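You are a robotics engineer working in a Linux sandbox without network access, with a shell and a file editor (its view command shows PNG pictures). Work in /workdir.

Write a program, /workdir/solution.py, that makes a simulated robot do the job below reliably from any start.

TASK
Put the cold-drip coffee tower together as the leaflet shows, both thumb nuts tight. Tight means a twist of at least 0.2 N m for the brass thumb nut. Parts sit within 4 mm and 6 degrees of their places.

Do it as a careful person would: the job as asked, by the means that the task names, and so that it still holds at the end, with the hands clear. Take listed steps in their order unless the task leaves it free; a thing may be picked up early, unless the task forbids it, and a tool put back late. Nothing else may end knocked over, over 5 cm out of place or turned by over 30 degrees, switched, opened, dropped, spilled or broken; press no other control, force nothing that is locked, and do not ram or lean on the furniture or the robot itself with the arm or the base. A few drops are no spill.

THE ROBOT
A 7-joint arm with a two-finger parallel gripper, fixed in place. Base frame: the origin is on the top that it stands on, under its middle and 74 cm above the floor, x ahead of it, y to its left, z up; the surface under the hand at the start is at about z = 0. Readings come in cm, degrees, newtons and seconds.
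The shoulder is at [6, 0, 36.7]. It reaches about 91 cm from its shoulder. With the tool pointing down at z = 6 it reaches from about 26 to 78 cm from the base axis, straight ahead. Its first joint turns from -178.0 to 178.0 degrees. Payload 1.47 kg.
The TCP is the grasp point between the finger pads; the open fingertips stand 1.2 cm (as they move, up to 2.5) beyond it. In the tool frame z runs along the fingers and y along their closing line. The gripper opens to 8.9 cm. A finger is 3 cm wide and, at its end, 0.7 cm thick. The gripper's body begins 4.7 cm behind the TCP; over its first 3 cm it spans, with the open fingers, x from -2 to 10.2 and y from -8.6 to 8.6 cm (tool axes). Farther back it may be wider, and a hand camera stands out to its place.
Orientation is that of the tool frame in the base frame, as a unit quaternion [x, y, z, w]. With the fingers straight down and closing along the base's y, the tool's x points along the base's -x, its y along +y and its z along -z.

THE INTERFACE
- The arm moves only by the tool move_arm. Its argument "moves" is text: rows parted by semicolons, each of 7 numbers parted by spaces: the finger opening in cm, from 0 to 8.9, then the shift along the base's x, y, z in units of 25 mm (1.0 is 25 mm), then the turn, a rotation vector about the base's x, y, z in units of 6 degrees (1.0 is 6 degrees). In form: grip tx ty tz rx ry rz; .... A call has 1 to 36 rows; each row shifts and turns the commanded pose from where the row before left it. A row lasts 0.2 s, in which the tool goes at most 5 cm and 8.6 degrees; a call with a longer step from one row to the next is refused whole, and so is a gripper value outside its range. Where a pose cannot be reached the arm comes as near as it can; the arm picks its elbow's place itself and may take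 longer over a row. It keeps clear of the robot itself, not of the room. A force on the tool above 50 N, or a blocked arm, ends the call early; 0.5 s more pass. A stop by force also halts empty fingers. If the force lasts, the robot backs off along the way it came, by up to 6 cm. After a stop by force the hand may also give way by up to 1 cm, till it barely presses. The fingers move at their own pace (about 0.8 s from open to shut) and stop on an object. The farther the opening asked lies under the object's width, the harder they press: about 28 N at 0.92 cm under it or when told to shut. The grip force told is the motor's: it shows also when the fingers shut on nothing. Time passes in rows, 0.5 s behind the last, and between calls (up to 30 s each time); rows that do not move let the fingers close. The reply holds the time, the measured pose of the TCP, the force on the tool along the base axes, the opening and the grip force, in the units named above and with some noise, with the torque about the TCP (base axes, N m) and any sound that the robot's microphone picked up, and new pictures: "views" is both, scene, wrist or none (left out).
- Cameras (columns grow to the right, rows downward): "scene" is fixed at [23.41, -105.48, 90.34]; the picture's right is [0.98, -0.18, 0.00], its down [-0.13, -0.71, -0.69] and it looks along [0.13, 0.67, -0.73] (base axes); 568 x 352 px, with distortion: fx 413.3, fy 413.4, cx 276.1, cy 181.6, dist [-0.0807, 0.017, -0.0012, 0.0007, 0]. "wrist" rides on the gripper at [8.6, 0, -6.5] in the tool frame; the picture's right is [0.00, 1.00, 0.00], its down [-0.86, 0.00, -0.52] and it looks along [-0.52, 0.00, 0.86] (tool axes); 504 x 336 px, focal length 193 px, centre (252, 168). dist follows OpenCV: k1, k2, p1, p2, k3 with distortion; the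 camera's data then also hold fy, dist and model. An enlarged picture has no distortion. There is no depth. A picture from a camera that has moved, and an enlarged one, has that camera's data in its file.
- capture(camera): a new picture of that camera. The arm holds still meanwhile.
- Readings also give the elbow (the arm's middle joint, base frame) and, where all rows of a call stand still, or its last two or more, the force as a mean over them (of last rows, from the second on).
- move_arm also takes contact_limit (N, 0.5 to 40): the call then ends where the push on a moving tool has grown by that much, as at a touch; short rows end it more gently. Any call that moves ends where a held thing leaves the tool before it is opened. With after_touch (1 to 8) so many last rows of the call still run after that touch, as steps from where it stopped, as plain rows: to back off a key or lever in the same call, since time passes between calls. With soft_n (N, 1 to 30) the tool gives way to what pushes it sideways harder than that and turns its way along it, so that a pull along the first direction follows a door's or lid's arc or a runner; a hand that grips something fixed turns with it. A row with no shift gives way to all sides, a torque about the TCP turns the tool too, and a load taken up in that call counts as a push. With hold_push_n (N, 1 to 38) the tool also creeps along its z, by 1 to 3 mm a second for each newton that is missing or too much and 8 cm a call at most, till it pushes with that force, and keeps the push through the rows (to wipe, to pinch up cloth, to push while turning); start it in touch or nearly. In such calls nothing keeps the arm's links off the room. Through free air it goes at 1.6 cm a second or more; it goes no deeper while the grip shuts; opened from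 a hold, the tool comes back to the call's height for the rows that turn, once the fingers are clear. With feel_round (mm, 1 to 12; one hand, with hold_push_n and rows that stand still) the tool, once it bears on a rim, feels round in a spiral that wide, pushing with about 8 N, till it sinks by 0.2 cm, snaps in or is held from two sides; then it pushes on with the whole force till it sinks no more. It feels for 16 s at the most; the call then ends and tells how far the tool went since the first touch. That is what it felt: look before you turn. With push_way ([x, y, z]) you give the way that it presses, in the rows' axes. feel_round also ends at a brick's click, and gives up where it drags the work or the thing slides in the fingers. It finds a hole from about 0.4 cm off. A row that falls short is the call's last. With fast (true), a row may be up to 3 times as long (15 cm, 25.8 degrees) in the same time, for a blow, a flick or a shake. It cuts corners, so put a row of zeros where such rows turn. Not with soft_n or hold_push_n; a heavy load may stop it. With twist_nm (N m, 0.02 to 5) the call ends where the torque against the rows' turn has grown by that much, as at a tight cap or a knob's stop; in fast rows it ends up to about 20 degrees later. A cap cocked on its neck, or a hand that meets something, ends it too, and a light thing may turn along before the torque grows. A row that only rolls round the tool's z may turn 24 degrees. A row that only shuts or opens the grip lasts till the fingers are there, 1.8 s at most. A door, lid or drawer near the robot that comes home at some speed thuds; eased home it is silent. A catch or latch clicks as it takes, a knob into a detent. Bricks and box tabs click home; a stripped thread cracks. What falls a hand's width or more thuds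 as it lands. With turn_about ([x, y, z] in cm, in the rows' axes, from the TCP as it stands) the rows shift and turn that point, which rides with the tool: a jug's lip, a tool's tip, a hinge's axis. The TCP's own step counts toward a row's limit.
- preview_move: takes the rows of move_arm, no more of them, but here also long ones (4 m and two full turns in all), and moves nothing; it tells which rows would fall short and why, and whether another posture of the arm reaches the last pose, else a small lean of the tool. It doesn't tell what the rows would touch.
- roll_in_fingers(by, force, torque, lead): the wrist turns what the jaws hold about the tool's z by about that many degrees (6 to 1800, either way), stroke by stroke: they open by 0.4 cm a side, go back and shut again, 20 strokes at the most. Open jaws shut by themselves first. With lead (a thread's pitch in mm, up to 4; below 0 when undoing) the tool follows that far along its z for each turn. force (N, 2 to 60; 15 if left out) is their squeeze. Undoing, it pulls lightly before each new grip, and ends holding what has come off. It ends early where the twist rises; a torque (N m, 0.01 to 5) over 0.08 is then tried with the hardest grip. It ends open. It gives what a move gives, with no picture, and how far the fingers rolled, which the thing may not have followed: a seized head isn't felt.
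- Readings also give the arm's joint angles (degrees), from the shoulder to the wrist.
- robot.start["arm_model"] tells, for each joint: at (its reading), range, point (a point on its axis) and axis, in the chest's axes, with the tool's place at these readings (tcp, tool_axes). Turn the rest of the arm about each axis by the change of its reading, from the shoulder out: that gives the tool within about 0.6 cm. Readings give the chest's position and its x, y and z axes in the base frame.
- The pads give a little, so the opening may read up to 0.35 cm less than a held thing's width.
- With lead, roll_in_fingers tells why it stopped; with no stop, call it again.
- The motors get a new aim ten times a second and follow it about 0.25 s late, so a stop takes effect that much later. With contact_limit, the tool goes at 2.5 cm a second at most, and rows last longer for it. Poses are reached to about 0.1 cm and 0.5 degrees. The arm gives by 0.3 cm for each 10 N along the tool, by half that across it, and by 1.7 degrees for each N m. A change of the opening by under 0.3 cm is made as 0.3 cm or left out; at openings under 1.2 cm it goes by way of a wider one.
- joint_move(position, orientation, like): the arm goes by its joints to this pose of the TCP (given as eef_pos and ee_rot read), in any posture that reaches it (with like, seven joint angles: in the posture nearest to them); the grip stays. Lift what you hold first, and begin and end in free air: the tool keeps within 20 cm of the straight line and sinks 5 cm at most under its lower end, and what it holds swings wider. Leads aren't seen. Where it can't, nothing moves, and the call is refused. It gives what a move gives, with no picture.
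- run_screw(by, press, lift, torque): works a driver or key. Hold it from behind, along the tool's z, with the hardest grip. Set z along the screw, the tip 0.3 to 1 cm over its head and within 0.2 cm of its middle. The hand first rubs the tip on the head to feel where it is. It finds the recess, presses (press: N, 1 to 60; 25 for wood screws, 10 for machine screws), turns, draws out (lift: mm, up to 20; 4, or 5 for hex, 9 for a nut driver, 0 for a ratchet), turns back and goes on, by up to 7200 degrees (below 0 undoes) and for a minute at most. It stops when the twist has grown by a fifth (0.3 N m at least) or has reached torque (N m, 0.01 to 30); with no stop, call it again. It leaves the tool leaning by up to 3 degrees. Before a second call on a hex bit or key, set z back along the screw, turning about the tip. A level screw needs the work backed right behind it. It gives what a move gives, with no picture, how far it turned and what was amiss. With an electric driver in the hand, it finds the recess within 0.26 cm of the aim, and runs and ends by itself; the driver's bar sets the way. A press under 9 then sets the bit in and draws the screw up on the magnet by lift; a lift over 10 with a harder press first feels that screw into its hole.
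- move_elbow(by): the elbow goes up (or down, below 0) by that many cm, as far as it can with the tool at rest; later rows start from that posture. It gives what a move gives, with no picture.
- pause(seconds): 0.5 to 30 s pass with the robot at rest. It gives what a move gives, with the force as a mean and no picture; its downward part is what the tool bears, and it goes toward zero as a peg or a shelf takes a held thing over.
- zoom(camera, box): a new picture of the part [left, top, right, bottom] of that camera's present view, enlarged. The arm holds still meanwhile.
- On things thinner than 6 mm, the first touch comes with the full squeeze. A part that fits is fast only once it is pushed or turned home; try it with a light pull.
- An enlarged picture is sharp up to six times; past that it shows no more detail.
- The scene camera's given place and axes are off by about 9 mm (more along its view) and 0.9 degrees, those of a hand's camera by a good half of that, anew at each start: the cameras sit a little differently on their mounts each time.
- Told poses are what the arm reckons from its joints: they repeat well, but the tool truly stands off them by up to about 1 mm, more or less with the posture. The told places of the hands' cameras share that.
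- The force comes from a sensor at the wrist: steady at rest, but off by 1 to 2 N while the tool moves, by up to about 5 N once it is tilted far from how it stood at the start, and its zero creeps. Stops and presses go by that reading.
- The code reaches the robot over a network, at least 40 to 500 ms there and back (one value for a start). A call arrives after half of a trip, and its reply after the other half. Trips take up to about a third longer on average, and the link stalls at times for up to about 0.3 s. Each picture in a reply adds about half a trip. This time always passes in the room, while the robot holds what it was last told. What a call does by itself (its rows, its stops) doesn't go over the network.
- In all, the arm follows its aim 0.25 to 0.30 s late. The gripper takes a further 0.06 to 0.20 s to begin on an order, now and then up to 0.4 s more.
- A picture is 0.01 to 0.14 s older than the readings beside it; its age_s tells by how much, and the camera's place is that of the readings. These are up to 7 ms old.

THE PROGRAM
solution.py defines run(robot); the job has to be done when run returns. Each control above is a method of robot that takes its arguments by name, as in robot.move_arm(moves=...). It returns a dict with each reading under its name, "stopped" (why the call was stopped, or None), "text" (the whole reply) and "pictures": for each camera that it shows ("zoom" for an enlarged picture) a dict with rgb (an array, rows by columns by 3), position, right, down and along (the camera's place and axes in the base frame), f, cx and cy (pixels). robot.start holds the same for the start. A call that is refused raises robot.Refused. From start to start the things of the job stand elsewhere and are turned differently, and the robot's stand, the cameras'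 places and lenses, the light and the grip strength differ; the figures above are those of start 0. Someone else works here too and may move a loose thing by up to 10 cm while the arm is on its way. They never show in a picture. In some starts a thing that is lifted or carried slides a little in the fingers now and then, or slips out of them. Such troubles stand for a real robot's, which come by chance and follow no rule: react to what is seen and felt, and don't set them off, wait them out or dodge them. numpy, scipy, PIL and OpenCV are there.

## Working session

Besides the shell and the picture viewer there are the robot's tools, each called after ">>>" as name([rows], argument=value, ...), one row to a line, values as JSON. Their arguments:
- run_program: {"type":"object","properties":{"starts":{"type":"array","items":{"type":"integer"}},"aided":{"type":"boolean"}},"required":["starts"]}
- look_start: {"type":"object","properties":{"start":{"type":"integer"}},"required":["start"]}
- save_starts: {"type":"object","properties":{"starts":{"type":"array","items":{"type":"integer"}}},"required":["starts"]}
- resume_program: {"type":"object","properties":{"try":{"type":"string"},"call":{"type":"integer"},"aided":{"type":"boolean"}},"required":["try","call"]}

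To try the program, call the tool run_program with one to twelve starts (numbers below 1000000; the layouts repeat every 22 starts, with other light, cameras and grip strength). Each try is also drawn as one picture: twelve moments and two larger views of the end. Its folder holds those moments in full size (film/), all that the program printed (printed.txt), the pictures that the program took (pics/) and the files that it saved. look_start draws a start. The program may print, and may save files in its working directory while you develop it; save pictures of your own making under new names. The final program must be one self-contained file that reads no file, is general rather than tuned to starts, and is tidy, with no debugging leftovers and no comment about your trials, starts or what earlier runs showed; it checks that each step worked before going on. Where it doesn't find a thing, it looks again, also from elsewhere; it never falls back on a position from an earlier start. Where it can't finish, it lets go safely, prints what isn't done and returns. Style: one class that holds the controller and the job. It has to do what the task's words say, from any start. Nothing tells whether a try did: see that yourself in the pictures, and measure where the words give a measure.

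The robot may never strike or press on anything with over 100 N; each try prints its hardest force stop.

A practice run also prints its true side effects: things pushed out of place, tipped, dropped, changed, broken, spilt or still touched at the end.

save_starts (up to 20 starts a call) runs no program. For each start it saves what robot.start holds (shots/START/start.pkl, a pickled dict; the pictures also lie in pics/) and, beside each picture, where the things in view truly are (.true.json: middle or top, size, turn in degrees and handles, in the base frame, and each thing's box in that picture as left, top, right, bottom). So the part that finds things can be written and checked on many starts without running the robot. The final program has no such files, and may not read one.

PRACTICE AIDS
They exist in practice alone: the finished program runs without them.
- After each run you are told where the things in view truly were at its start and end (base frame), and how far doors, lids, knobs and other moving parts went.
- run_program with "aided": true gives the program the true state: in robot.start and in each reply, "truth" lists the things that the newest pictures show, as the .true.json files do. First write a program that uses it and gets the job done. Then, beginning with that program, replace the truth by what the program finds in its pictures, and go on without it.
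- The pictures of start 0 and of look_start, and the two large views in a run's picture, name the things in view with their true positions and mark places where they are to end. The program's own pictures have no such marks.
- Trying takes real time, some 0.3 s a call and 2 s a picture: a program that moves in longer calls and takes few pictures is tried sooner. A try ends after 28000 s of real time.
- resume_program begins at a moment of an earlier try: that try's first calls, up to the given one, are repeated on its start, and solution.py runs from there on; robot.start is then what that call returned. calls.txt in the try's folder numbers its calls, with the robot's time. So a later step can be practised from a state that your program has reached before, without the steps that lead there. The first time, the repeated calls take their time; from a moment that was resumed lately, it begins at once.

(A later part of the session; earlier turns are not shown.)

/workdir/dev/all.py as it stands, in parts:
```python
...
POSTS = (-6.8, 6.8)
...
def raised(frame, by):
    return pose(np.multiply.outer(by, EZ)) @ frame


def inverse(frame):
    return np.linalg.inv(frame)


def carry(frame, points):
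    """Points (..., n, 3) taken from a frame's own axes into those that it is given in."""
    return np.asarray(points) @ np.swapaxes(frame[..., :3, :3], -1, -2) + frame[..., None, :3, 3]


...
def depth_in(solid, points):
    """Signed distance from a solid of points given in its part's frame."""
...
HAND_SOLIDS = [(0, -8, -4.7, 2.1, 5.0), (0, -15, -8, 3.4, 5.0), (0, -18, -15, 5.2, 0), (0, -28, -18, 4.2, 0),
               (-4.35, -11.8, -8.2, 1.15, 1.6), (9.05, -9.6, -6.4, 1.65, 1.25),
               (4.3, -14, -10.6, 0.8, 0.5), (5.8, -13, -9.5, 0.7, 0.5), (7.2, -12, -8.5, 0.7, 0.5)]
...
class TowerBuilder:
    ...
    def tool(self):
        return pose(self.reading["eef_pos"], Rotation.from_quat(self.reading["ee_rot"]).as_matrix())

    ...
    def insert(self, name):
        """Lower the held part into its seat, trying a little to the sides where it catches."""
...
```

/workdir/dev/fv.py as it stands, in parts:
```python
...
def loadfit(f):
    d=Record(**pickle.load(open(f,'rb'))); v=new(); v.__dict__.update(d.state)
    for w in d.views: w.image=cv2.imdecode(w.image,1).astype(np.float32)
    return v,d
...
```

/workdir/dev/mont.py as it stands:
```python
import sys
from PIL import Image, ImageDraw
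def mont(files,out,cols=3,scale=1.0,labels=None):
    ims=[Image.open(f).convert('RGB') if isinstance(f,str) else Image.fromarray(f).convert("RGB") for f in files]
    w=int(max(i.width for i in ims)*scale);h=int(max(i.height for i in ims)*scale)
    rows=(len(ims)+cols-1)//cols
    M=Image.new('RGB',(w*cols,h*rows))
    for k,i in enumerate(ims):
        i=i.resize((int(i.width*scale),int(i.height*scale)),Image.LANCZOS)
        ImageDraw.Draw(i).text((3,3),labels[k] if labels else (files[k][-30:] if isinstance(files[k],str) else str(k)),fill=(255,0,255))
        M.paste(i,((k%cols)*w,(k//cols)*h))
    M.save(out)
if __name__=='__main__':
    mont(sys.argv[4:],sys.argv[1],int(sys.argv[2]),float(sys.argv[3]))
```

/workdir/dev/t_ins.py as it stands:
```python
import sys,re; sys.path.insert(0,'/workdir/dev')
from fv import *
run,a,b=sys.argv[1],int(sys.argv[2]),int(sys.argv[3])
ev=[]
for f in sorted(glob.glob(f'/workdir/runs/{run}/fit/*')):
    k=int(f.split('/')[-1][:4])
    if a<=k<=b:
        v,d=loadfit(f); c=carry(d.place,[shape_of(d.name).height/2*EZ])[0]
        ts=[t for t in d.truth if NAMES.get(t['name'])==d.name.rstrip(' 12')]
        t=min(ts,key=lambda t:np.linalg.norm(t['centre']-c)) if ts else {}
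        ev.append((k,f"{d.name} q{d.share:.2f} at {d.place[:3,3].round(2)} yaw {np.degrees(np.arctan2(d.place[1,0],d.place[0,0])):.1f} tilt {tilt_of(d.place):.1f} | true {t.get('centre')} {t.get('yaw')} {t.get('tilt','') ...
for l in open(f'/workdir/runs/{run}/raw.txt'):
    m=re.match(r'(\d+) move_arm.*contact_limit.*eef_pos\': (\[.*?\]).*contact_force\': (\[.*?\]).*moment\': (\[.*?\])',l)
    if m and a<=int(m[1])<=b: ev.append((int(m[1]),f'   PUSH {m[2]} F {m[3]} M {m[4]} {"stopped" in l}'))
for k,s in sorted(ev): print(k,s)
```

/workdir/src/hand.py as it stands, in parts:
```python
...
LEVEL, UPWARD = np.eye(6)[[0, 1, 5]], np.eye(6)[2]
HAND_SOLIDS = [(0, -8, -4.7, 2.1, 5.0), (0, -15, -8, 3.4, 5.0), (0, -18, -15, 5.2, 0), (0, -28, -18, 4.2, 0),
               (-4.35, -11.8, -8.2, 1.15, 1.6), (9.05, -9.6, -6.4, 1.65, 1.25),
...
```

```bash
cd /workdir && grep -h "roll_in_fingers" runs/032_start27/raw.txt runs/032_start19/raw.txt | sed -e "s/'joint angles': \[[^]]*\]//" | cut -c1-420 | head -12; ls runs/032_start27
```

```text
431 roll_in_fingers {'by': 1000, 'torque': 0.23, 'lead': 1.25} {'time': 635.6, 'eef_pos': [49.68, -22.82, 26.15], 'contact_force': [-1.0, 0.3, -0.7], 'moment': [-0.04, -0.17, -0.01], 'gripper_width': 4.08, 'gripper_force': 0.0, } time: 635.6
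432 roll_in_fingers {'by': 1000, 'torque': 0.23, 'lead': 1.25} {'time': 696.7, 'eef_pos': [49.64, -22.9, 25.83], 'contact_force': [-1.1, 0.4, -0.4], 'moment': [-0.07, -0.18, -0.01], 'gripper_width': 4.04, 'gripper_force': 0.0, } time: 696.7
433 roll_in_fingers {'by': 1000, 'torque': 0.23, 'lead': 1.25} {'time': 731.1, 'eef_pos': [49.63, -22.89, 25.87], 'contact_force': [-1.5, 0.5, -0.6], 'moment': [-0.07, -0.25, -0.01], 'gripper_width': 3.96, 'gripper_force': 0.0, , 'stopped': 'the twist at the wrist rose to the torque asked for'} time: 731.1
434 roll_in_fingers {'by': 45, 'force': 60, 'torque': 0.4, 'lead': 1.25} {'time': 747.2, 'eef_pos': [49.65, -22.86, 25.82], 'contact_force': [-1.4, 0.4, -0.5], 'moment': [-0.05, -0.23, -0.01], 'gripper_width': 4.0, 'gripper_force': 0.1, } time: 747.2
480 roll_in_fingers {'by': 1000, 'torque': 0.23, 'lead': 1.25} {'time': 861.2, 'eef_pos': [39.2, -14.18, 26.19], 'contact_force': [-1.1, 0.1, -0.6], 'moment': [-0.01, -0.19, -0.02], 'gripper_width': 4.08, 'gripper_force': 0.1, } time: 861.2
481 roll_in_fingers {'by': 1000, 'torque': 0.23, 'lead': 1.25} {'time': 922.3, 'eef_pos': [39.16, -14.24, 25.77], 'contact_force': [-0.7, 0.2, -0.8], 'moment': [-0.02, -0.12, -0.02], 'gripper_width': 4.08, 'gripper_force': 0.1, } time: 922.3
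482 roll_in_fingers {'by': 1000, 'torque': 0.23, 'lead': 1.25} {'time': 957.1, 'eef_pos': [39.21, -14.21, 25.77], 'contact_force': [-1.1, 0.0, -0.3], 'moment': [-0.01, -0.18, -0.01], 'gripper_width': 4.04, 'gripper_force': 0.1, , 'stopped': 'the twist at the wrist rose to the torque asked for'} time: 957.1
483 roll_in_fingers {'by': 45, 'force': 60, 'torque': 0.4, 'lead': 1.25} {'time': 970.5, 'eef_pos': [39.25, -14.2, 25.79], 'contact_force': [-1.0, 0.0, -0.6], 'moment': [0.0, -0.16, -0.02], 'gripper_width': 3.96, 'gripper_force': 0.1, , 'stopped': 'the twist at the wrist rose to the torque asked for'} time: 970.5
290 roll_in_fingers {'by': 1000, 'torque': 0.23, 'lead': 1.25} {'time': 498.9, 'eef_pos': [42.29, 18.71, 26.01], 'contact_force': [-0.2, -0.2, -0.1], 'moment': [0.03, -0.03, 0.0], 'gripper_width': 4.09, 'gripper_force': 0.0, } time: 498.9
291 roll_in_fingers {'by': 1000, 'torque': 0.23, 'lead': 1.25} {'time': 559.6, 'eef_pos': [42.27, 18.65, 25.62], 'contact_force': [-0.2, -0.2, -0.2], 'moment': [0.04, -0.05, 0.01], 'gripper_width': 4.03, 'gripper_force': 0.1, } time: 559.6
292 roll_in_fingers {'by': 1000, 'torque': 0.23, 'lead': 1.25} {'time': 593.3, 'eef_pos': [42.31, 18.7, 25.52], 'contact_force': [-0.3, -0.5, -0.2], 'moment': [0.09, -0.05, -0.01], 'gripper_width': 3.99, 'gripper_force': 0.1, , 'stopped': 'the twist at the wrist rose to the torque asked for'} time: 593.3
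293 roll_in_fingers {'by': 45, 'force': 60, 'torque': 0.4, 'lead': 1.25} {'time': 608.4, 'eef_pos': [42.31, 18.67, 25.47], 'contact_force': [-0.1, -0.3, -0.1], 'moment': [0.06, -0.03, 0.01], 'gripper_width': 3.92, 'gripper_force': 0.1, , 'stopped': 'the twist at the wrist rose to the torque asked for'} time: 608.4
calls.txt
ck_256_cup.pkl
ck_298_filter.pkl
ck_335_paleshelf.pkl
ck_394_nut1.pkl
ck_438_nut2.pkl
ck_487_tank.pkl
ck_521_lid.pkl
ck_560_valve.pkl
ck_62_beaker.pkl
ck_62_survey.pkl
ck_97_darkshelf.pkl
film
film.png
fit
log.txt
pics
printed.txt
raw.txt
solution.py
survey.pkl
```

```bash
cd /workdir && cat dev/fv.py | head -40; cat > dev/t_gap.py <<'E'
import sys; sys.path.insert(0,'/workdir/dev')
from fv import *
for k in (140,232,251):
    f=glob.glob(f'/workdir/runs/032_start27/fit/{k:04d}*')[0]
    v,d=loadfit(f); tool=d.views[-1].tool; st=d.state
    stand=st['parts']['stand']
    for x in POSTS:
        top=carry(stand,[[x,0,24.2]])[0]
        for dz in (0,-0.6,-2,-3,-4.5):
            loc=carry(inverse(raised(tool,dz)),[top])[0]
            print(k,x,'tcp z',round(tool[2,3]+dz,2),'post top in tool',loc.round(2),[round(float(depth_in(s,loc)),2) for s in HAND_SOLIDS[:5]])
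E
python3 dev/t_gap.py; sed -n 125,135p runs/032_start27/raw.txt | cut -c1-330
```

```text
import sys; sys.path.insert(0,'/workdir/dev')
from vt import *
def loadfit(f):
    d=Record(**pickle.load(open(f,'rb'))); v=new(); v.__dict__.update(d.state)
    for w in d.views: w.image=cv2.imdecode(w.image,1).astype(np.float32)
    return v,d
if __name__=='__main__':
    run=sys.argv[1]; ims=[]; lab=[]
    for n in sys.argv[4:]:
        for f in sorted(glob.glob(f'/workdir/runs/{run}/fit/{int(n):04d}_*')):
            v,d=loadfit(f); ims.append(draw(v,d.views[-1],[(d.name,d.place)],1.5)); lab.append(f'{n} {d.name} {d.share:.2f}')
    mont(ims,'/workdir/v/a.png',int(sys.argv[2]),float(sys.argv[3])/1.5,lab)
140 -6.8 tcp z 19.41 post top in tool [ 2.7  -0.07 -3.98] [0.93, 4.02, 11.02, 14.02, 7.25]
140 -6.8 tcp z 18.81 post top in tool [ 2.99 -0.07 -4.5 ] [0.91, 3.5, 10.5, 13.5, 7.21]
140 -6.8 tcp z 17.41 post top in tool [ 3.68 -0.07 -5.72] [1.58, 2.3, 9.28, 12.28, 7.31]
140 -6.8 tcp z 16.41 post top in tool [ 4.17 -0.07 -6.59] [2.07, 1.61, 8.41, 11.41, 7.55]
140 -6.8 tcp z 14.91 post top in tool [ 4.91 -0.07 -7.9 ] [2.81, 1.52, 7.1, 10.13, 8.12]
140 6.8 tcp z 19.41 post top in tool [ -9.14  -0.16 -10.68] [7.53, 5.74, 5.85, 8.83, 3.64]
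140 6.8 tcp z 18.81 post top in tool [ -8.84  -0.16 -11.2 ] [7.47, 5.44, 5.27, 8.24, 3.34]
140 6.8 tcp z 17.41 post top in tool [ -8.15  -0.16 -12.42] [7.5, 4.75, 3.92, 6.84, 2.73]
140 6.8 tcp z 16.41 post top in tool [ -7.66  -0.16 -13.29] [7.68, 4.26, 3.0, 5.85, 2.63]
140 6.8 tcp z 14.91 post top in tool [ -6.92  -0.16 -14.59] [8.17, 3.52, 1.77, 4.36, 3.14]
232 -6.8 tcp z 19.49 post top in tool [ 2.85  0.1  -3.78] [1.18, 4.22, 11.22, 14.22, 7.49]
232 -6.8 tcp z 18.89 post top in tool [ 3.16  0.11 -4.3 ] [1.13, 3.7, 10.7, 13.7, 7.46]
232 -6.8 tcp z 17.49 post top in tool [ 3.87  0.11 -5.5 ] [1.77, 2.54, 9.5, 12.5, 7.57]
232 -6.8 tcp z 16.49 post top in tool [ 4.39  0.12 -6.36] [2.29, 1.91, 8.64, 11.64, 7.81]
232 -6.8 tcp z 14.99 post top in tool [ 5.16  0.13 -7.65] [3.06, 1.79, 7.35, 10.4, 8.37]
232 6.8 tcp z 19.49 post top in tool [ -8.83   0.06 -10.76] [7.27, 5.43, 5.58, 8.6, 3.33]
232 6.8 tcp z 18.89 post top in tool [ -8.52   0.07 -11.27] [7.21, 5.12, 4.99, 8.0, 3.02]
232 6.8 tcp z 17.49 post top in tool [ -7.8    0.08 -12.47] [7.25, 4.4, 3.63, 6.6, 2.4]
232 6.8 tcp z 16.49 post top in tool [ -7.29   0.08 -13.33] [7.44, 3.89, 2.67, 5.6, 2.36]
232 6.8 tcp z 14.99 post top in tool [ -6.52   0.09 -14.62] [7.96, 3.12, 1.38, 4.1, 3.0]
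251 -6.8 tcp z 17.93 post top in tool [ 3.66 -0.09 -5.12] [1.56, 2.89, 9.88, 12.88, 7.52]
251 -6.8 tcp z 17.33 post top in tool [ 3.97 -0.09 -5.63] [1.87, 2.44, 9.37, 12.37, 7.62]
251 -6.8 tcp z 15.93 post top in tool [ 4.69 -0.1  -6.83] [2.59, 1.74, 8.17, 11.18, 8.01]
251 -6.8 tcp z 14.93 post top in tool [ 5.2  -0.11 -7.69] [3.1, 1.83, 7.31, 10.36, 8.42]
251 -6.8 tcp z 13.43 post top in tool [ 5.97 -0.12 -8.98] [3.99, 2.57, 6.07, 9.19, 9.17]
251 6.8 tcp z 17.93 post top in tool [ -8.01  -0.12 -12.1 ] [7.19, 4.61, 4.04, 7.03, 2.53]
251 6.8 tcp z 17.33 post top in tool [ -7.7   -0.12 -12.61] [7.26, 4.3, 3.46, 6.43, 2.35]
251 6.8 tcp z 15.93 post top in tool [ -6.98  -0.13 -13.81] [7.59, 3.58, 2.14, 5.03, 2.5]
251 6.8 tcp z 14.93 post top in tool [ -6.47  -0.14 -14.67] [7.98, 3.07, 1.31, 4.03, 3.03]
251 6.8 tcp z 13.43 post top in tool [ -5.7   -0.15 -15.96] [8.74, 2.49, 0.5, 2.54, 4.16]
125 zoom {'camera': 'wrist', 'box': [97, 144, 385, 336]} {} 
126 move_arm {'moves': '1 rows 4.4000 0.0336 -0.0245 -0.0152 0.0000 0.0000 0.0000'} {'time': 196.8, 'eef_pos': [49.35, -22.62, 27.72], 'contact_force': [-0.1, 0.2, -0.8], 'moment': [-0.04, -0.07, -0.05], 'gripper_width': 5.6, 'gripper_force': 28.1, 'joint angles': [-84.3, -11.9, 59.7, 145.3, 11.2, 12.0, 6.2]} 
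127 pause {'seconds': 0.5} {'time': 197.9, 'eef_pos': [49.34, -22.62, 27.71], 'contact_force': [0.0, 0.2, -0.8], 'moment': [-0.04, -0.05, -0.06], 'gripper_width': 5.6, 'gripper_force': 27.4, 'joint angles': [-84.3, -11.9, 59.6, 145.3, 11.2, 12.0, 6.2]} 
128 zoom {'camera': 'wrist', 'box': [97, 144, 385, 336]} {} 
129 move_arm {'moves': '28 rows  4.4000 0.0000 0.0000 -0.0594 0.0000 0.0000 0.0000', 'contact_limit': 3.5} {'time': 204.5, 'eef_pos': [49.31, -22.68, 23.53], 'contact_force': [0.0, 0.5, -0.6], 'moment': [0.0, -0.07, -0.09], 'gripper_width': 5.6, 'gripper_force': 27.6, 'joint angles': [-115.9, -6.1, 89.1, 147.3, -7.2, 3.8, 21.0]}
130 move_arm {'moves': '28 rows  4.4000 0.0000 0.0000 -0.0594 0.0000 0.0000 0.0000', 'contact_limit': 3.5} {'time': 210.8, 'eef_pos': [49.34, -22.64, 19.36], 'contact_force': [-0.1, 0.6, -0.6], 'moment': [-0.05, -0.06, -0.08], 'gripper_width': 5.6, 'gripper_force': 28.0, 'joint angles': [-155.7, -11.4, 131.1, 147.9, 2.4, -3.9, 1
131 move_arm {'moves': '28 rows  4.4000 0.0000 0.0000 -0.0594 0.0000 0.0000 0.0000', 'contact_limit': 3.5} {'time': 212.6, 'eef_pos': [49.34, -22.66, 18.82], 'contact_force': [-0.5, 0.4, 0.3], 'moment': [-0.03, -0.09, -0.04], 'gripper_width': 5.6, 'gripper_force': 28.0, 'joint angles': [-161.0, -11.7, 136.4, 147.8, 3.0, -4.9, 14
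132 move_arm {'moves': '1 rows 4.4000 0.0000 0.0000 0.2400 0.0000 0.0000 0.0000'} {'time': 213.5, 'eef_pos': [49.33, -22.65, 19.43], 'contact_force': [-0.1, -0.2, -0.7], 'moment': [0.02, -0.07, -0.03], 'gripper_width': 5.6, 'gripper_force': 28.2, 'joint angles': [-157.1, -10.8, 132.3, 147.8, 2.6, -3.6, 14.3]} 
133 pause {'seconds': 0.5} {'time': 214.6, 'eef_pos': [49.33, -22.64, 19.41], 'contact_force': [-0.3, 0.1, -0.8], 'moment': [-0.02, -0.1, -0.04], 'gripper_width': 5.6, 'gripper_force': 27.8, 'joint angles': [-157.1, -10.9, 132.4, 147.8, 2.6, -3.7, 14.3]} 
134 zoom {'camera': 'wrist', 'box': [97, 144, 385, 336]} {} 
135 move_arm {'moves': '1 rows 4.4000 -0.0063 0.0240 -0.0048 0.0000 0.0000 0.0000'} {'time': 215.8, 'eef_pos': [49.35, -22.54, 19.4], 'contact_force': [-0.4, 0.3, -0.9], 'moment': [-0.05, -0.12, -0.04], 'gripper_width': 5.6, 'gripper_force': 27.8, 'joint angles': [-156.5, -10.9, 131.9, 147.9, 2.6, -3.7, 14.4]} 
```

```bash
cd /workdir && cat dev/t_plan.py dev/vt.py | head -90; ls shots | tr '\n' ' '; grep -l "insert tries" runs/03[12]*/log.txt | while read f; do echo $f; grep -B0 "insert tries\|=====" $f | grep -B1 "insert tries" | cut -c1-60 | tr '\n' ' '; echo; done
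```

```text
import sys; sys.path.insert(0,'/workdir/dev')
from vt import *
_f=lambda a,d=0:'['+' '.join(f'{v:.{d}f}' for v in np.ravel(a))+']'
def setup(s):
    v=new(); th=json.load(open(f'/workdir/shots/{s}/pics/000_scene.true.json'))['things']; v.parts=truth_of(th)
    if v.parts['valve'][2,2]<.2: v.parts['valve'][2,3]=0.15
    v.yard=ConvexHull(v.obstacles()[:,:2]).equations
    return v
def show(r): return f'{r.cost:.1f} '+(f'pick {_f(to_polar(r.tool))} w{r.grip.width} grip {_f(r.grip.pose[:3,3],1)}' if np.isfinite(r.cost) else '')
def aside(v,n,d):
    v.held,v.width,v.in_hand=n,d.grip.width,inverse(d.grip.pose); P=v.parts.pop(n); v.parts[n]=v.rank_places(v.free_places(n,P,releases_of(n)[0]),(0,7))[0]; v.held=None
if __name__=='__main__':
  for s in map(int,sys.argv[1:]):
    v=setup(s); out=[]; t0=time.time()
    loose=dict(v.parts); barred=[]
    for n in STEPS:
        if n in loose and (c:=v.plan_detour(n).cost)>15: barred.append((n,c))
        v.parts[n]=v.seats(n)[0]
    v.parts=loose; t1=time.time()
    for n,c in barred:
        d=v.plan_detour(n); out.append(f'  GATHER {n} later {c:.1f} now '+show(d))
        if d.cost<c-5: aside(v,n,d)
    for n in STEPS:
        if n not in v.parts: out.append('  no '+n); v.parts[n]=v.seats(n)[0]; continue
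        for k in range(2):
            r=v.choose_grasp(n,v.seats(n),rises_of(n)); tag=''
            if r.cost>=12 and k==0:
                d=v.plan_detour(n)
                if r.cost>d.cost+6: tag=f'DETOUR({r.cost:.0f})'; r=d
            if r.cost>7 or k or tag: out.append(f'  {n} {tag} '+show(r))
            if not tag: break
            aside(v,n,r)
        v.parts[n]=v.seats(n)[0]
    print('start',s,round(t1-t0),round(time.time()-t1),'s'+''.join('\n'+o for o in out),flush=True)
import sys,pickle,json,glob,time,os
sys.path.insert(0,'/workdir/dev')
from mont import mont
ORDER=('geo','hand','job','c_head','c_motion','c_vision','c_find','c_look','c_plan','c_job')
src=''.join(open(f'/workdir/src/{n}.py').read() for n in ORDER if os.path.exists(f'/workdir/src/{n}.py'))
exec(compile(src,'/workdir/dev/all.py','exec')); open('/workdir/dev/all.py','w').write(src)
NAMES={'coffee tower stand':'stand','clear beaker':'beaker','dark shelf':'dark shelf','amber grounds cup':'cup','coffee filter':'filter','pale shelf':'pale shelf','blue water tank':'tank','wooden tank lid':'lid','brass drip valve':'valve','brass thumb nut':'nut','wooden valve holder':'holder'}
def truth_of(things):
    out={};k=0
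    for t in things:
        n=NAMES.get(t['name'])
        if not n: continue
        if n=='nut': k+=1; n=f'nut {k}'
        c=np.array(t['centre'],float)
        if n=='valve': out[n]=pose(c)@turn(EZ,t['yaw']+VOFF)@turn(EY,t['tilt'])@pose([0,0,-4.35])
        else: out[n]=pose(c-[0,0,t['size'][2]/2 if c[2]-t['size'][2]/2>.15 else c[2]])@turn(EZ,t['yaw'])
    return out
VOFF=-90
def new():
    return TowerBuilder(Record(start={'gripper_width':8.88,'eef_pos':[30,0,30],'ee_rot':[0,1,0,0]}))
def draw(v,view,items,k=1):
    im=cv2.resize(view.image.astype(np.uint8),None,fx=k,fy=k,interpolation=cv2.INTER_CUBIC)
    for n,T in items:
        for p in v.edges(n,T,view,.25)[1]: cv2.circle(im,(int((p[0]*k-.5)*8),int((p[1]*k-.5)*8)),5,(255,0,255),-1,cv2.LINE_AA,3)
    return im
0 1 10 11 12 13 15 16 17 18 19 2 3 4 5 6 7 8 9 runs/031_start0/log.txt
-- [473 749s] insert tries 6 
runs/031_start4/log.txt
-- [363 607s] insert tries 3 
runs/031_start5/log.txt
-- [298 422s] insert tries 12 
runs/031_start8/log.txt
[284 567s] ===== nut 2 t 554.6 [345 621s] insert tries 5 
runs/032_start11/log.txt
-- [184 403s] insert tries 2 
runs/032_start15/log.txt
[196 381s] ===== pale shelf t 295.4 [256 456s] insert tries 5 
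runs/032_start27/log.txt
-- [254 499s] insert tries 11 
```

```bash
cd /workdir && cp -r src src_bak7 && (python3 dev/t_plan.py 0 1 2 3 4 5 6 7 8 9 > /tmp/p_old_a.txt 2>&1 & python3 dev/t_plan.py 10 11 12 13 15 16 17 18 19 > /tmp/p_old_b.txt 2>&1; wait); cat /tmp/p_old_a.txt /tmp/p_old_b.txt | cut -c1-110
```

```text
start 0 23 24 s
  GATHER valve later inf now 14.3 pick [79 -48 3 -7 -40 -9] w2.4 grip [-1.9 0.4 8.6]
  dark shelf DETOUR(12) 2.5 pick [22 -24 3 -10 17 30] w5.6 grip [1.5 0.0 2.8]
  dark shelf  4.3 pick [27 -21 3 8 18 156] w5.6 grip [4.3 0.0 2.8]
start 1 9 12 s
  beaker DETOUR(inf) 0.5 pick [74 25 6 -4 -9 -23] w5.8 grip [-0.1 0.0 6.2]
  beaker  1.0 pick [65 30 6 -0 -0 0] w5.8 grip [0.0 0.0 5.9]
start 2 9 8 s
start 3 10 12 s
  dark shelf  9.9 pick [68 18 3 5 -40 7] w5.6 grip [-6.8 0.0 2.9]
  cup  9.6 pick [83 26 7 10 -49 12] w5.0 grip [-0.4 0.0 7.1]
start 4 11 13 s
  beaker DETOUR(inf) 0.7 pick [74 -23 6 0 -10 2] w5.8 grip [-0.1 0.0 6.2]
  beaker  1.0 pick [59 -28 6 -0 -0 1] w5.8 grip [0.0 0.0 5.9]
start 5 13 13 s
  dark shelf  10.8 pick [80 -37 3 -17 -25 -33] w5.6 grip [6.3 0.0 2.9]
start 6 10 9 s
start 7 9 8 s
  dark shelf  8.5 pick [72 -29 3 30 -26 49] w5.6 grip [-6.8 0.0 2.9]
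start 8 7 10 s
  cup  9.1 pick [81 21 7 36 -48 37] w5.0 grip [-0.4 0.0 6.9]
  valve  8.9 pick [28 79 3 5 8 -33] w2.2 grip [-1.7 0.0 8.0]
start 9 7 9 s
  beaker DETOUR(inf) 2.5 pick [83 19 6 -2 -40 -3] w5.8 grip [-0.3 0.0 6.5]
  beaker  0.9 pick [65 38 6 -0 0 -11] w5.8 grip [0.0 0.0 5.9]
  cup  7.3 pick [76 29 7 -1 -10 -5] w5.0 grip [-0.1 0.0 6.9]
start 10 11 7 s
start 11 8 8 s
  cup  8.9 pick [76 28 7 -41 -44 -43] w5.0 grip [-0.4 0.0 6.9]
start 12 8 8 s
start 13 15 13 s
  valve  13.0 pick [43 42 3 -10 -1 -83] w2.2 grip [-1.5 -0.0 9.6]
start 15 10 8 s
  dark shelf  9.3 pick [72 2 3 38 -14 -110] w5.6 grip [6.8 0.0 2.9]
start 16 10 8 s
  beaker DETOUR(inf) 6.8 pick [84 26 6 5 -50 5] w5.8 grip [-0.3 0.0 6.4]
  beaker  1.0 pick [45 49 6 -0 0 -4] w5.8 grip [0.0 0.0 5.9]
start 17 16 24 s
  beaker DETOUR(inf) 1.2 pick [77 -27 6 0 -20 1] w5.8 grip [-0.2 0.0 6.3]
  beaker  0.9 pick [60 -16 6 -0 0 -5] w5.8 grip [0.0 0.0 5.9]
  valve DETOUR(28) 14.3 pick [26 69 3 39 2 92] w2.2 grip [-2.0 0.0 7.8]
  valve  3.1 pick [32 3 3 8 -5 57] w2.2 grip [-1.7 -0.0 8.6]
start 18 10 11 s
start 19 10 9 s
```

```bash
cd /workdir && python3 dev/t_ins.py 032_start15 200 260 | cut -c1-150 | awk '/PUSH/ {print prev; print} {prev=$0}' | tail -12; echo; python3 dev/t_ins.py 031_start0 420 476 | cut -c1-150 | awk '/PUSH/ {print prev; print} {prev=$0}' | tail -14;  echo; python3 dev/t_ins.py 031_start8 290 346 | cut -c1-150 | awk '/PUSH/ {print prev; print} {prev=$0}' | tail -10
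```

```text
203 pale shelf q0.98 at [23.12 -1.51  0.  ] yaw 158.7 tilt 0.0 | true [23.0, -1.5, 0.7] 159.0 0
206    PUSH [23.31, -1.51, 2.96] F [0.3, 0.3, -0.9] M [-0.01, 0.11, 0.03] False
228 pale shelf q0.97 at [46.03  4.42 24.8 ] yaw 20.6 tilt 0.2 | true [46.0, 4.4, 25.5] -159.0 0
229    PUSH [46.29, 4.48, 27.14] F [-0.3, -0.3, -0.1] M [0.01, 0.1, -0.03] True
232 pale shelf q0.97 at [46.04  4.37 24.7 ] yaw 20.6 tilt 0.2 | true [46.0, 4.4, 25.4] -159.0 0
233    PUSH [46.27, 4.45, 27.13] F [-0.3, -0.1, -0.1] M [-0.01, 0.11, -0.02] True
239 pale shelf q0.95 at [46.12  4.42 24.78] yaw 20.6 tilt 0.2 | true [46.0, 4.4, 25.5] -159.0 0
240    PUSH [46.4, 4.53, 27.17] F [0.1, 0.1, -0.3] M [0.0, 0.03, 0.0] True
246 pale shelf q0.97 at [46.01  4.46 24.75] yaw 20.6 tilt 0.1 | true [45.9, 4.5, 25.5] -159.0 0
247    PUSH [46.25, 4.48, 27.08] F [-0.3, -0.3, -1.2] M [-0.03, 0.04, 0.03] True
253 pale shelf q0.97 at [45.91  4.47 24.75] yaw 20.6 tilt 0.1 | true [45.9, 4.5, 25.5] -159.0 0
254    PUSH [46.2, 4.48, 24.4] F [-1.8, -0.6, 4.2] M [-0.01, -0.03, 0.06] False

426 nut 2 q0.84 at [ 38.89 -30.14  24.72] yaw -40.2 tilt 0.6 | true [38.9, -30.2, 25.5] 95.0 1
427    PUSH [38.95, -30.27, 26.85] F [1.6, -0.8, -0.8] M [-0.02, 0.03, 0.02] True
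433 nut 2 q0.88 at [ 39.02 -30.15  24.41] yaw -40.2 tilt 0.1 | true [39.0, -30.1, 25.2] 95.0 0
434    PUSH [39.04, -30.26, 27.1] F [-0.3, -0.8, -0.7] M [0.0, 0.02, 0.02] True
440 nut 2 q0.86 at [ 38.94 -30.1   24.69] yaw -40.2 tilt 0.2 | true [38.9, -30.1, 25.5] 95.0 0
441    PUSH [38.96, -30.17, 27.21] F [0.4, -1.4, -0.1] M [-0.03, -0.04, 0.02] True
453 nut 2 q0.86 at [ 38.83 -30.08  24.86] yaw -40.2 tilt 0.1 | true [38.8, -30.1, 25.6] 95.0 0
454    PUSH [38.83, -30.16, 27.2] F [0.2, -0.3, 0.7] M [0.03, 0.02, 0.02] True
463 nut 2 q0.86 at [ 38.79 -30.23  24.89] yaw -40.2 tilt 0.2 | true [38.8, -30.2, 25.6] 95.0 0
464    PUSH [38.8, -30.27, 27.21] F [-0.3, 0.4, 0.6] M [-0.02, 0.01, 0.03] True
470 nut 2 q0.86 at [ 38.88 -30.26  24.84] yaw -40.2 tilt 0.1 | true [38.9, -30.2, 25.6] 95.0 0
471    PUSH [39.0, -30.29, 26.59] F [0.6, 0.0, 0.6] M [0.0, 0.03, 0.03] True

311 nut 2 q0.90 at [41.73 30.28 24.73] yaw 41.6 tilt 0.3 | true [41.7, 30.3, 25.6] 36.0 0
312    PUSH [41.61, 30.11, 27.24] F [-0.1, 0.4, -1.1] M [-0.11, -0.02, -0.03] True
321 nut 2 q0.90 at [41.88 30.25 24.59] yaw 41.6 tilt 0.2 | true [41.9, 30.3, 25.5] 36.0 0
322    PUSH [41.73, 30.12, 27.33] F [0.2, 0.6, 0.0] M [-0.07, -0.03, -0.03] True
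328 nut 2 q0.90 at [41.82 30.41 24.69] yaw 41.6 tilt 0.1 | true [41.8, 30.4, 25.6] 36.0 0
329    PUSH [41.64, 30.24, 27.33] F [0.2, 0.9, 0.3] M [-0.11, -0.04, -0.04] True
335 nut 2 q0.91 at [41.7  30.38 24.65] yaw 41.6 tilt 0.1 | true [41.7, 30.4, 25.6] 36.0 0
336    PUSH [41.53, 30.17, 27.21] F [-0.3, 0.4, -1.1] M [-0.15, -0.08, -0.05] True
342 nut 2 q0.91 at [41.64 30.29 24.5 ] yaw 41.6 tilt 0.1 | true [41.7, 30.3, 25.4] 36.0 0
343    PUSH [41.54, 30.09, 26.74] F [0.4, 0.9, -2.0] M [-0.09, -0.07, -0.02] True
```

```bash
cd /workdir && sed -i 's/HAND_SOLIDS = \[(0, -8, -4.7, 2.1, 5.0)/HAND_SOLIDS = [(0.35, -8, -4.7, 2.45, 5.0)/' src/hand.py && grep -n "HAND_SOLIDS =" src/hand.py && (python3 dev/t_plan.py 0 1 2 3 4 5 6 7 8 9 > /tmp/p_new_a.txt 2>&1 & python3 dev/t_plan.py 10 11 12 13 15 16 17 18 19 > /tmp/p_new_b.txt 2>&1; wait); diff <(cat /tmp/p_old_a.txt /tmp/p_old_b.txt | sed 's/^\(start [0-9]*\).*/\1/') <(cat /tmp/p_new_a.txt /tmp/p_new_b.txt | sed 's/^\(start [0-9]*\).*/\1/') -U1 | cut -c1-110
```

```text
11:HAND_SOLIDS = [(0.35, -8, -4.7, 2.45, 5.0), (0, -15, -8, 3.4, 5.0), (0, -18, -15, 5.2, 0), (0, -28, -18, 4.2, 0),
--- /dev/fd/63	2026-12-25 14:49:06.194305718 +0000
+++ /dev/fd/62	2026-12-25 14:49:06.194305718 +0000
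@@ -2,4 +2,4 @@
   GATHER valve later inf now 14.3 pick [79 -48 3 -7 -40 -9] w2.4 grip [-1.9 0.4 8.6]
-  dark shelf DETOUR(12) 2.5 pick [22 -24 3 -10 17 30] w5.6 grip [1.5 0.0 2.8]
-  dark shelf  4.3 pick [27 -21 3 8 18 156] w5.6 grip [4.3 0.0 2.8]
+  dark shelf DETOUR(14) 2.5 pick [22 -24 3 -10 17 30] w5.6 grip [1.5 0.0 2.8]
+  dark shelf  4.8 pick [33 -26 3 -0 0 -19] w5.6 grip [2.6 0.0 2.4]
 start 1
@@ -9,3 +9,3 @@
 start 3
-  dark shelf  9.9 pick [68 18 3 5 -40 7] w5.6 grip [-6.8 0.0 2.9]
+  dark shelf  11.2 pick [68 18 3 5 -40 -173] w5.6 grip [6.8 0.0 2.9]
   cup  9.6 pick [83 26 7 10 -49 12] w5.0 grip [-0.4 0.0 7.1]
@@ -15,6 +15,7 @@
 start 5
-  dark shelf  10.8 pick [80 -37 3 -17 -25 -33] w5.6 grip [6.3 0.0 2.9]
+  dark shelf DETOUR(12) 0.8 pick [73 -33 3 -6 -8 -37] w5.6 grip [-1.4 0.0 2.7]
+  dark shelf  4.6 pick [66 -28 3 -0 -0 58] w5.6 grip [2.6 0.0 2.4]
 start 6
 start 7
-  dark shelf  8.5 pick [72 -29 3 30 -26 49] w5.6 grip [-6.8 0.0 2.9]
+  dark shelf  8.5 pick [72 -29 3 30 -26 -131] w5.6 grip [6.8 0.0 2.9]
 start 8
```

```bash
cd /workdir && for f in src/*.py; do awk -v f=$f 'length>120 {print f":"NR": "length}' $f; done | wc -l; python3 -c "import pyflakes" ; python3 -c "import pycodestyle"; python3 -c "import black"; for f in src/*.py; do awk -v f=$f 'length>120 {print f":"NR":"$0}' $f; done | cut -c1-175
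```

```text
33
src/c_find.py:44:        return [pose([*(self.corner + CELL * np.array([column, row])), 0]) @ turn(EZ, yaws[scores[:, row, column].argmax()])
src/c_find.py:74:                    agreed[depth_in((x, -99, 99, *halves), carry(inverse(at), np.dstack([cells, 0 * agreed]))) < 0.7] = 0
src/c_find.py:136:                place = self.search(name, some, grid((EX, reach, reach / 10), (EY, reach, reach / 10)), views, reach / 10)
src/c_find.py:137:                place, share = self.refine(name, place, views, self.freedom(name, place), slack=(0.25, 0.12, 0.06, 0.04))
src/c_job.py:7:        room = self.clearance(raised(plan.tool, np.arange(0, HOVER)), width + 0.9, self.obstacles(without=name))[0].min()
src/c_job.py:31:        place, _ = self.refine(name, self.parts[name], [above, beside], np.r_[self.freedom(name, seen), [UPWARD]], hold=0.3)
src/c_job.py:138:        knob, closing = target @ pose(KNOB * EZ), inverse(self.in_hand)[:3, 1]  # the camera can't tell well how it has rocked
src/c_job.py:171:        if self.inspect(name) and self.slide(pose([*self.parts[name][:2, 3], tool[2, 3]], tool[:3, :3]), 0.4, contact_limit=5):
src/c_job.py:192:        """Find a part that was not seen or has slipped away: in the tower if it was lost over its seat, or on the table."""
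src/c_look.py:33:        """Poses beside the tool's, or else upright ones, from which the camera has a free view of a point; best first."""
src/c_look.py:38:            for shift, cost in ((-6 * ahead, 0), (10 * aside, 4), (-10 * aside, 4), (15 * aside, 12), (-15 * aside, 12)):
src/c_look.py:53:        stations = np.array([(out, bearing + np.degrees(aside * spread / max(radius, 30)), height, 0, -min(out - 26, 35), 0)
src/c_look.py:62:        """Find the stand, the loose parts and what else is in the way, straying only a little from ground seen to be open."""
src/c_look.py:130:            near = self.search(name, nudge(place, np.outer(turns, LEVEL[2])), grid((EX, 1.2, 0.1), (EY, 1.2, 0.1)), [view], 0.15)
src/c_look.py:145:                    views.append(self.close_up(spot + kind_of(name).width / 2 * EZ + shape_of(name).height / 2 * circle(8), 2.5))
src/c_look.py:171:        views, loose = self.look_round(tower[top], 10, 46), {name: at for name, at in self.parts.items() if name not in tower}
src/c_look.py:189:                    place = self.search(name, [seat], np.outer(np.arange(0, kind_of(name).entry + 0.3, 0.1), EZ), [view], 0.2)
src/c_look.py:190:                    place, share = self.refine(name, place, [view], freedom, slack=(0.4, 0.2, 0.12, 0.06, 0.03), hold=0.2)
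src/c_motion.py:71:        """At each tool pose: how near the hand and its load (name, pose in the hand) come to things, and to the table."""
src/c_motion.py:88:        """For each tool pose that is come to from straight above: what the best posture costs, and its joints up there."""
src/c_motion.py:97:                + lack(spare, 1.5) + 50 * lack(spare, 0.3) + 0.7 * lack(gap, 3) ** 2 + 15 * lack(gap, 0.8) + lack(play, 10) / 2
src/c_motion.py:131:                gap = np.min([*self.clearance(arm_frames(joints)[-1], opening, cloud, self.load), arm_gap(joints, cloud)], axis=0)
src/c_motion.py:177:            elif self.go(way) or (np.allclose(self.aim, raised(tool, rise), atol=0.1) and self.can_follow(self.line(tool, 2))):
src/hand.py:23:         (4, (0, 0, -12), (0, 0, -26), 4.4), (3, (-7.76, 0, 20.25), (0, -6.5, 0), 4.8), (3, (0, 2.8, 0), (0, -6.5, 0), 4.8)]
src/hand.py:72:    """The arm for tool poses (joint angles, swivel, reach to spare) that keeps the elbow up and the wrist near a roll."""
src/hand.py:78:    cost = (trial.swivel ** 2 + (60 * np.maximum(0.3 - trial.spare, 0)) ** 2 + (0.6 * (rolls[..., 0] - roll)) ** 2)[..., None]
src/hand.py:85:    arm.joints = np.stack([angle_about(EZ, EY, hinge), angle_about(hinge, EZ, upper), angle_about(upper, hinge, arm.side),
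src/hand.py:87:                           angle_about(pivot, arm.forearm, along), angle_about(along, -pivot, tools[..., :3, 1])], axis=-1)
src/hand.py:105:    pull = np.linalg.solve(np.swapaxes(effects, -1, -2) @ effects + 1e-5 * np.eye(6), twist_between(tool, tools)[..., None])
src/hand.py:124:        centres = carry(frames[joint], np.linspace(first, second, int(np.linalg.norm(np.subtract(second, first)) / 2) + 2))
src/hand.py:154:    between = [station for station in stations[1:-1] if np.linalg.norm((ends - station) * JOINT_LEVERS, axis=1).min() > 2]
src/job.py:124:    """Ways to hold a resting part, the plainest first: what each costs, its width, and the tool's pose in the part's frame."""
src/job.py:127:        facings = {180: ((pitch + 40) / 25) ** 2, 0: 3 + abs(pitch) / 20} if tilt % 180 else {0: abs(pitch) / 20 + (pitch > 0)}Traceback (most recent call last):
  File "<string>", line 1, in <module>
    import pyflakes
ModuleNotFoundError: No module named 'pyflakes'
Traceback (most recent call last):
  File "<string>", line 1, in <module>
    import pycodestyle
ModuleNotFoundError: No module named 'pycodestyle'
Traceback (most recent call last):
  File "<string>", line 1, in <module>
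    import black
ModuleNotFoundError: No module named 'black'
```

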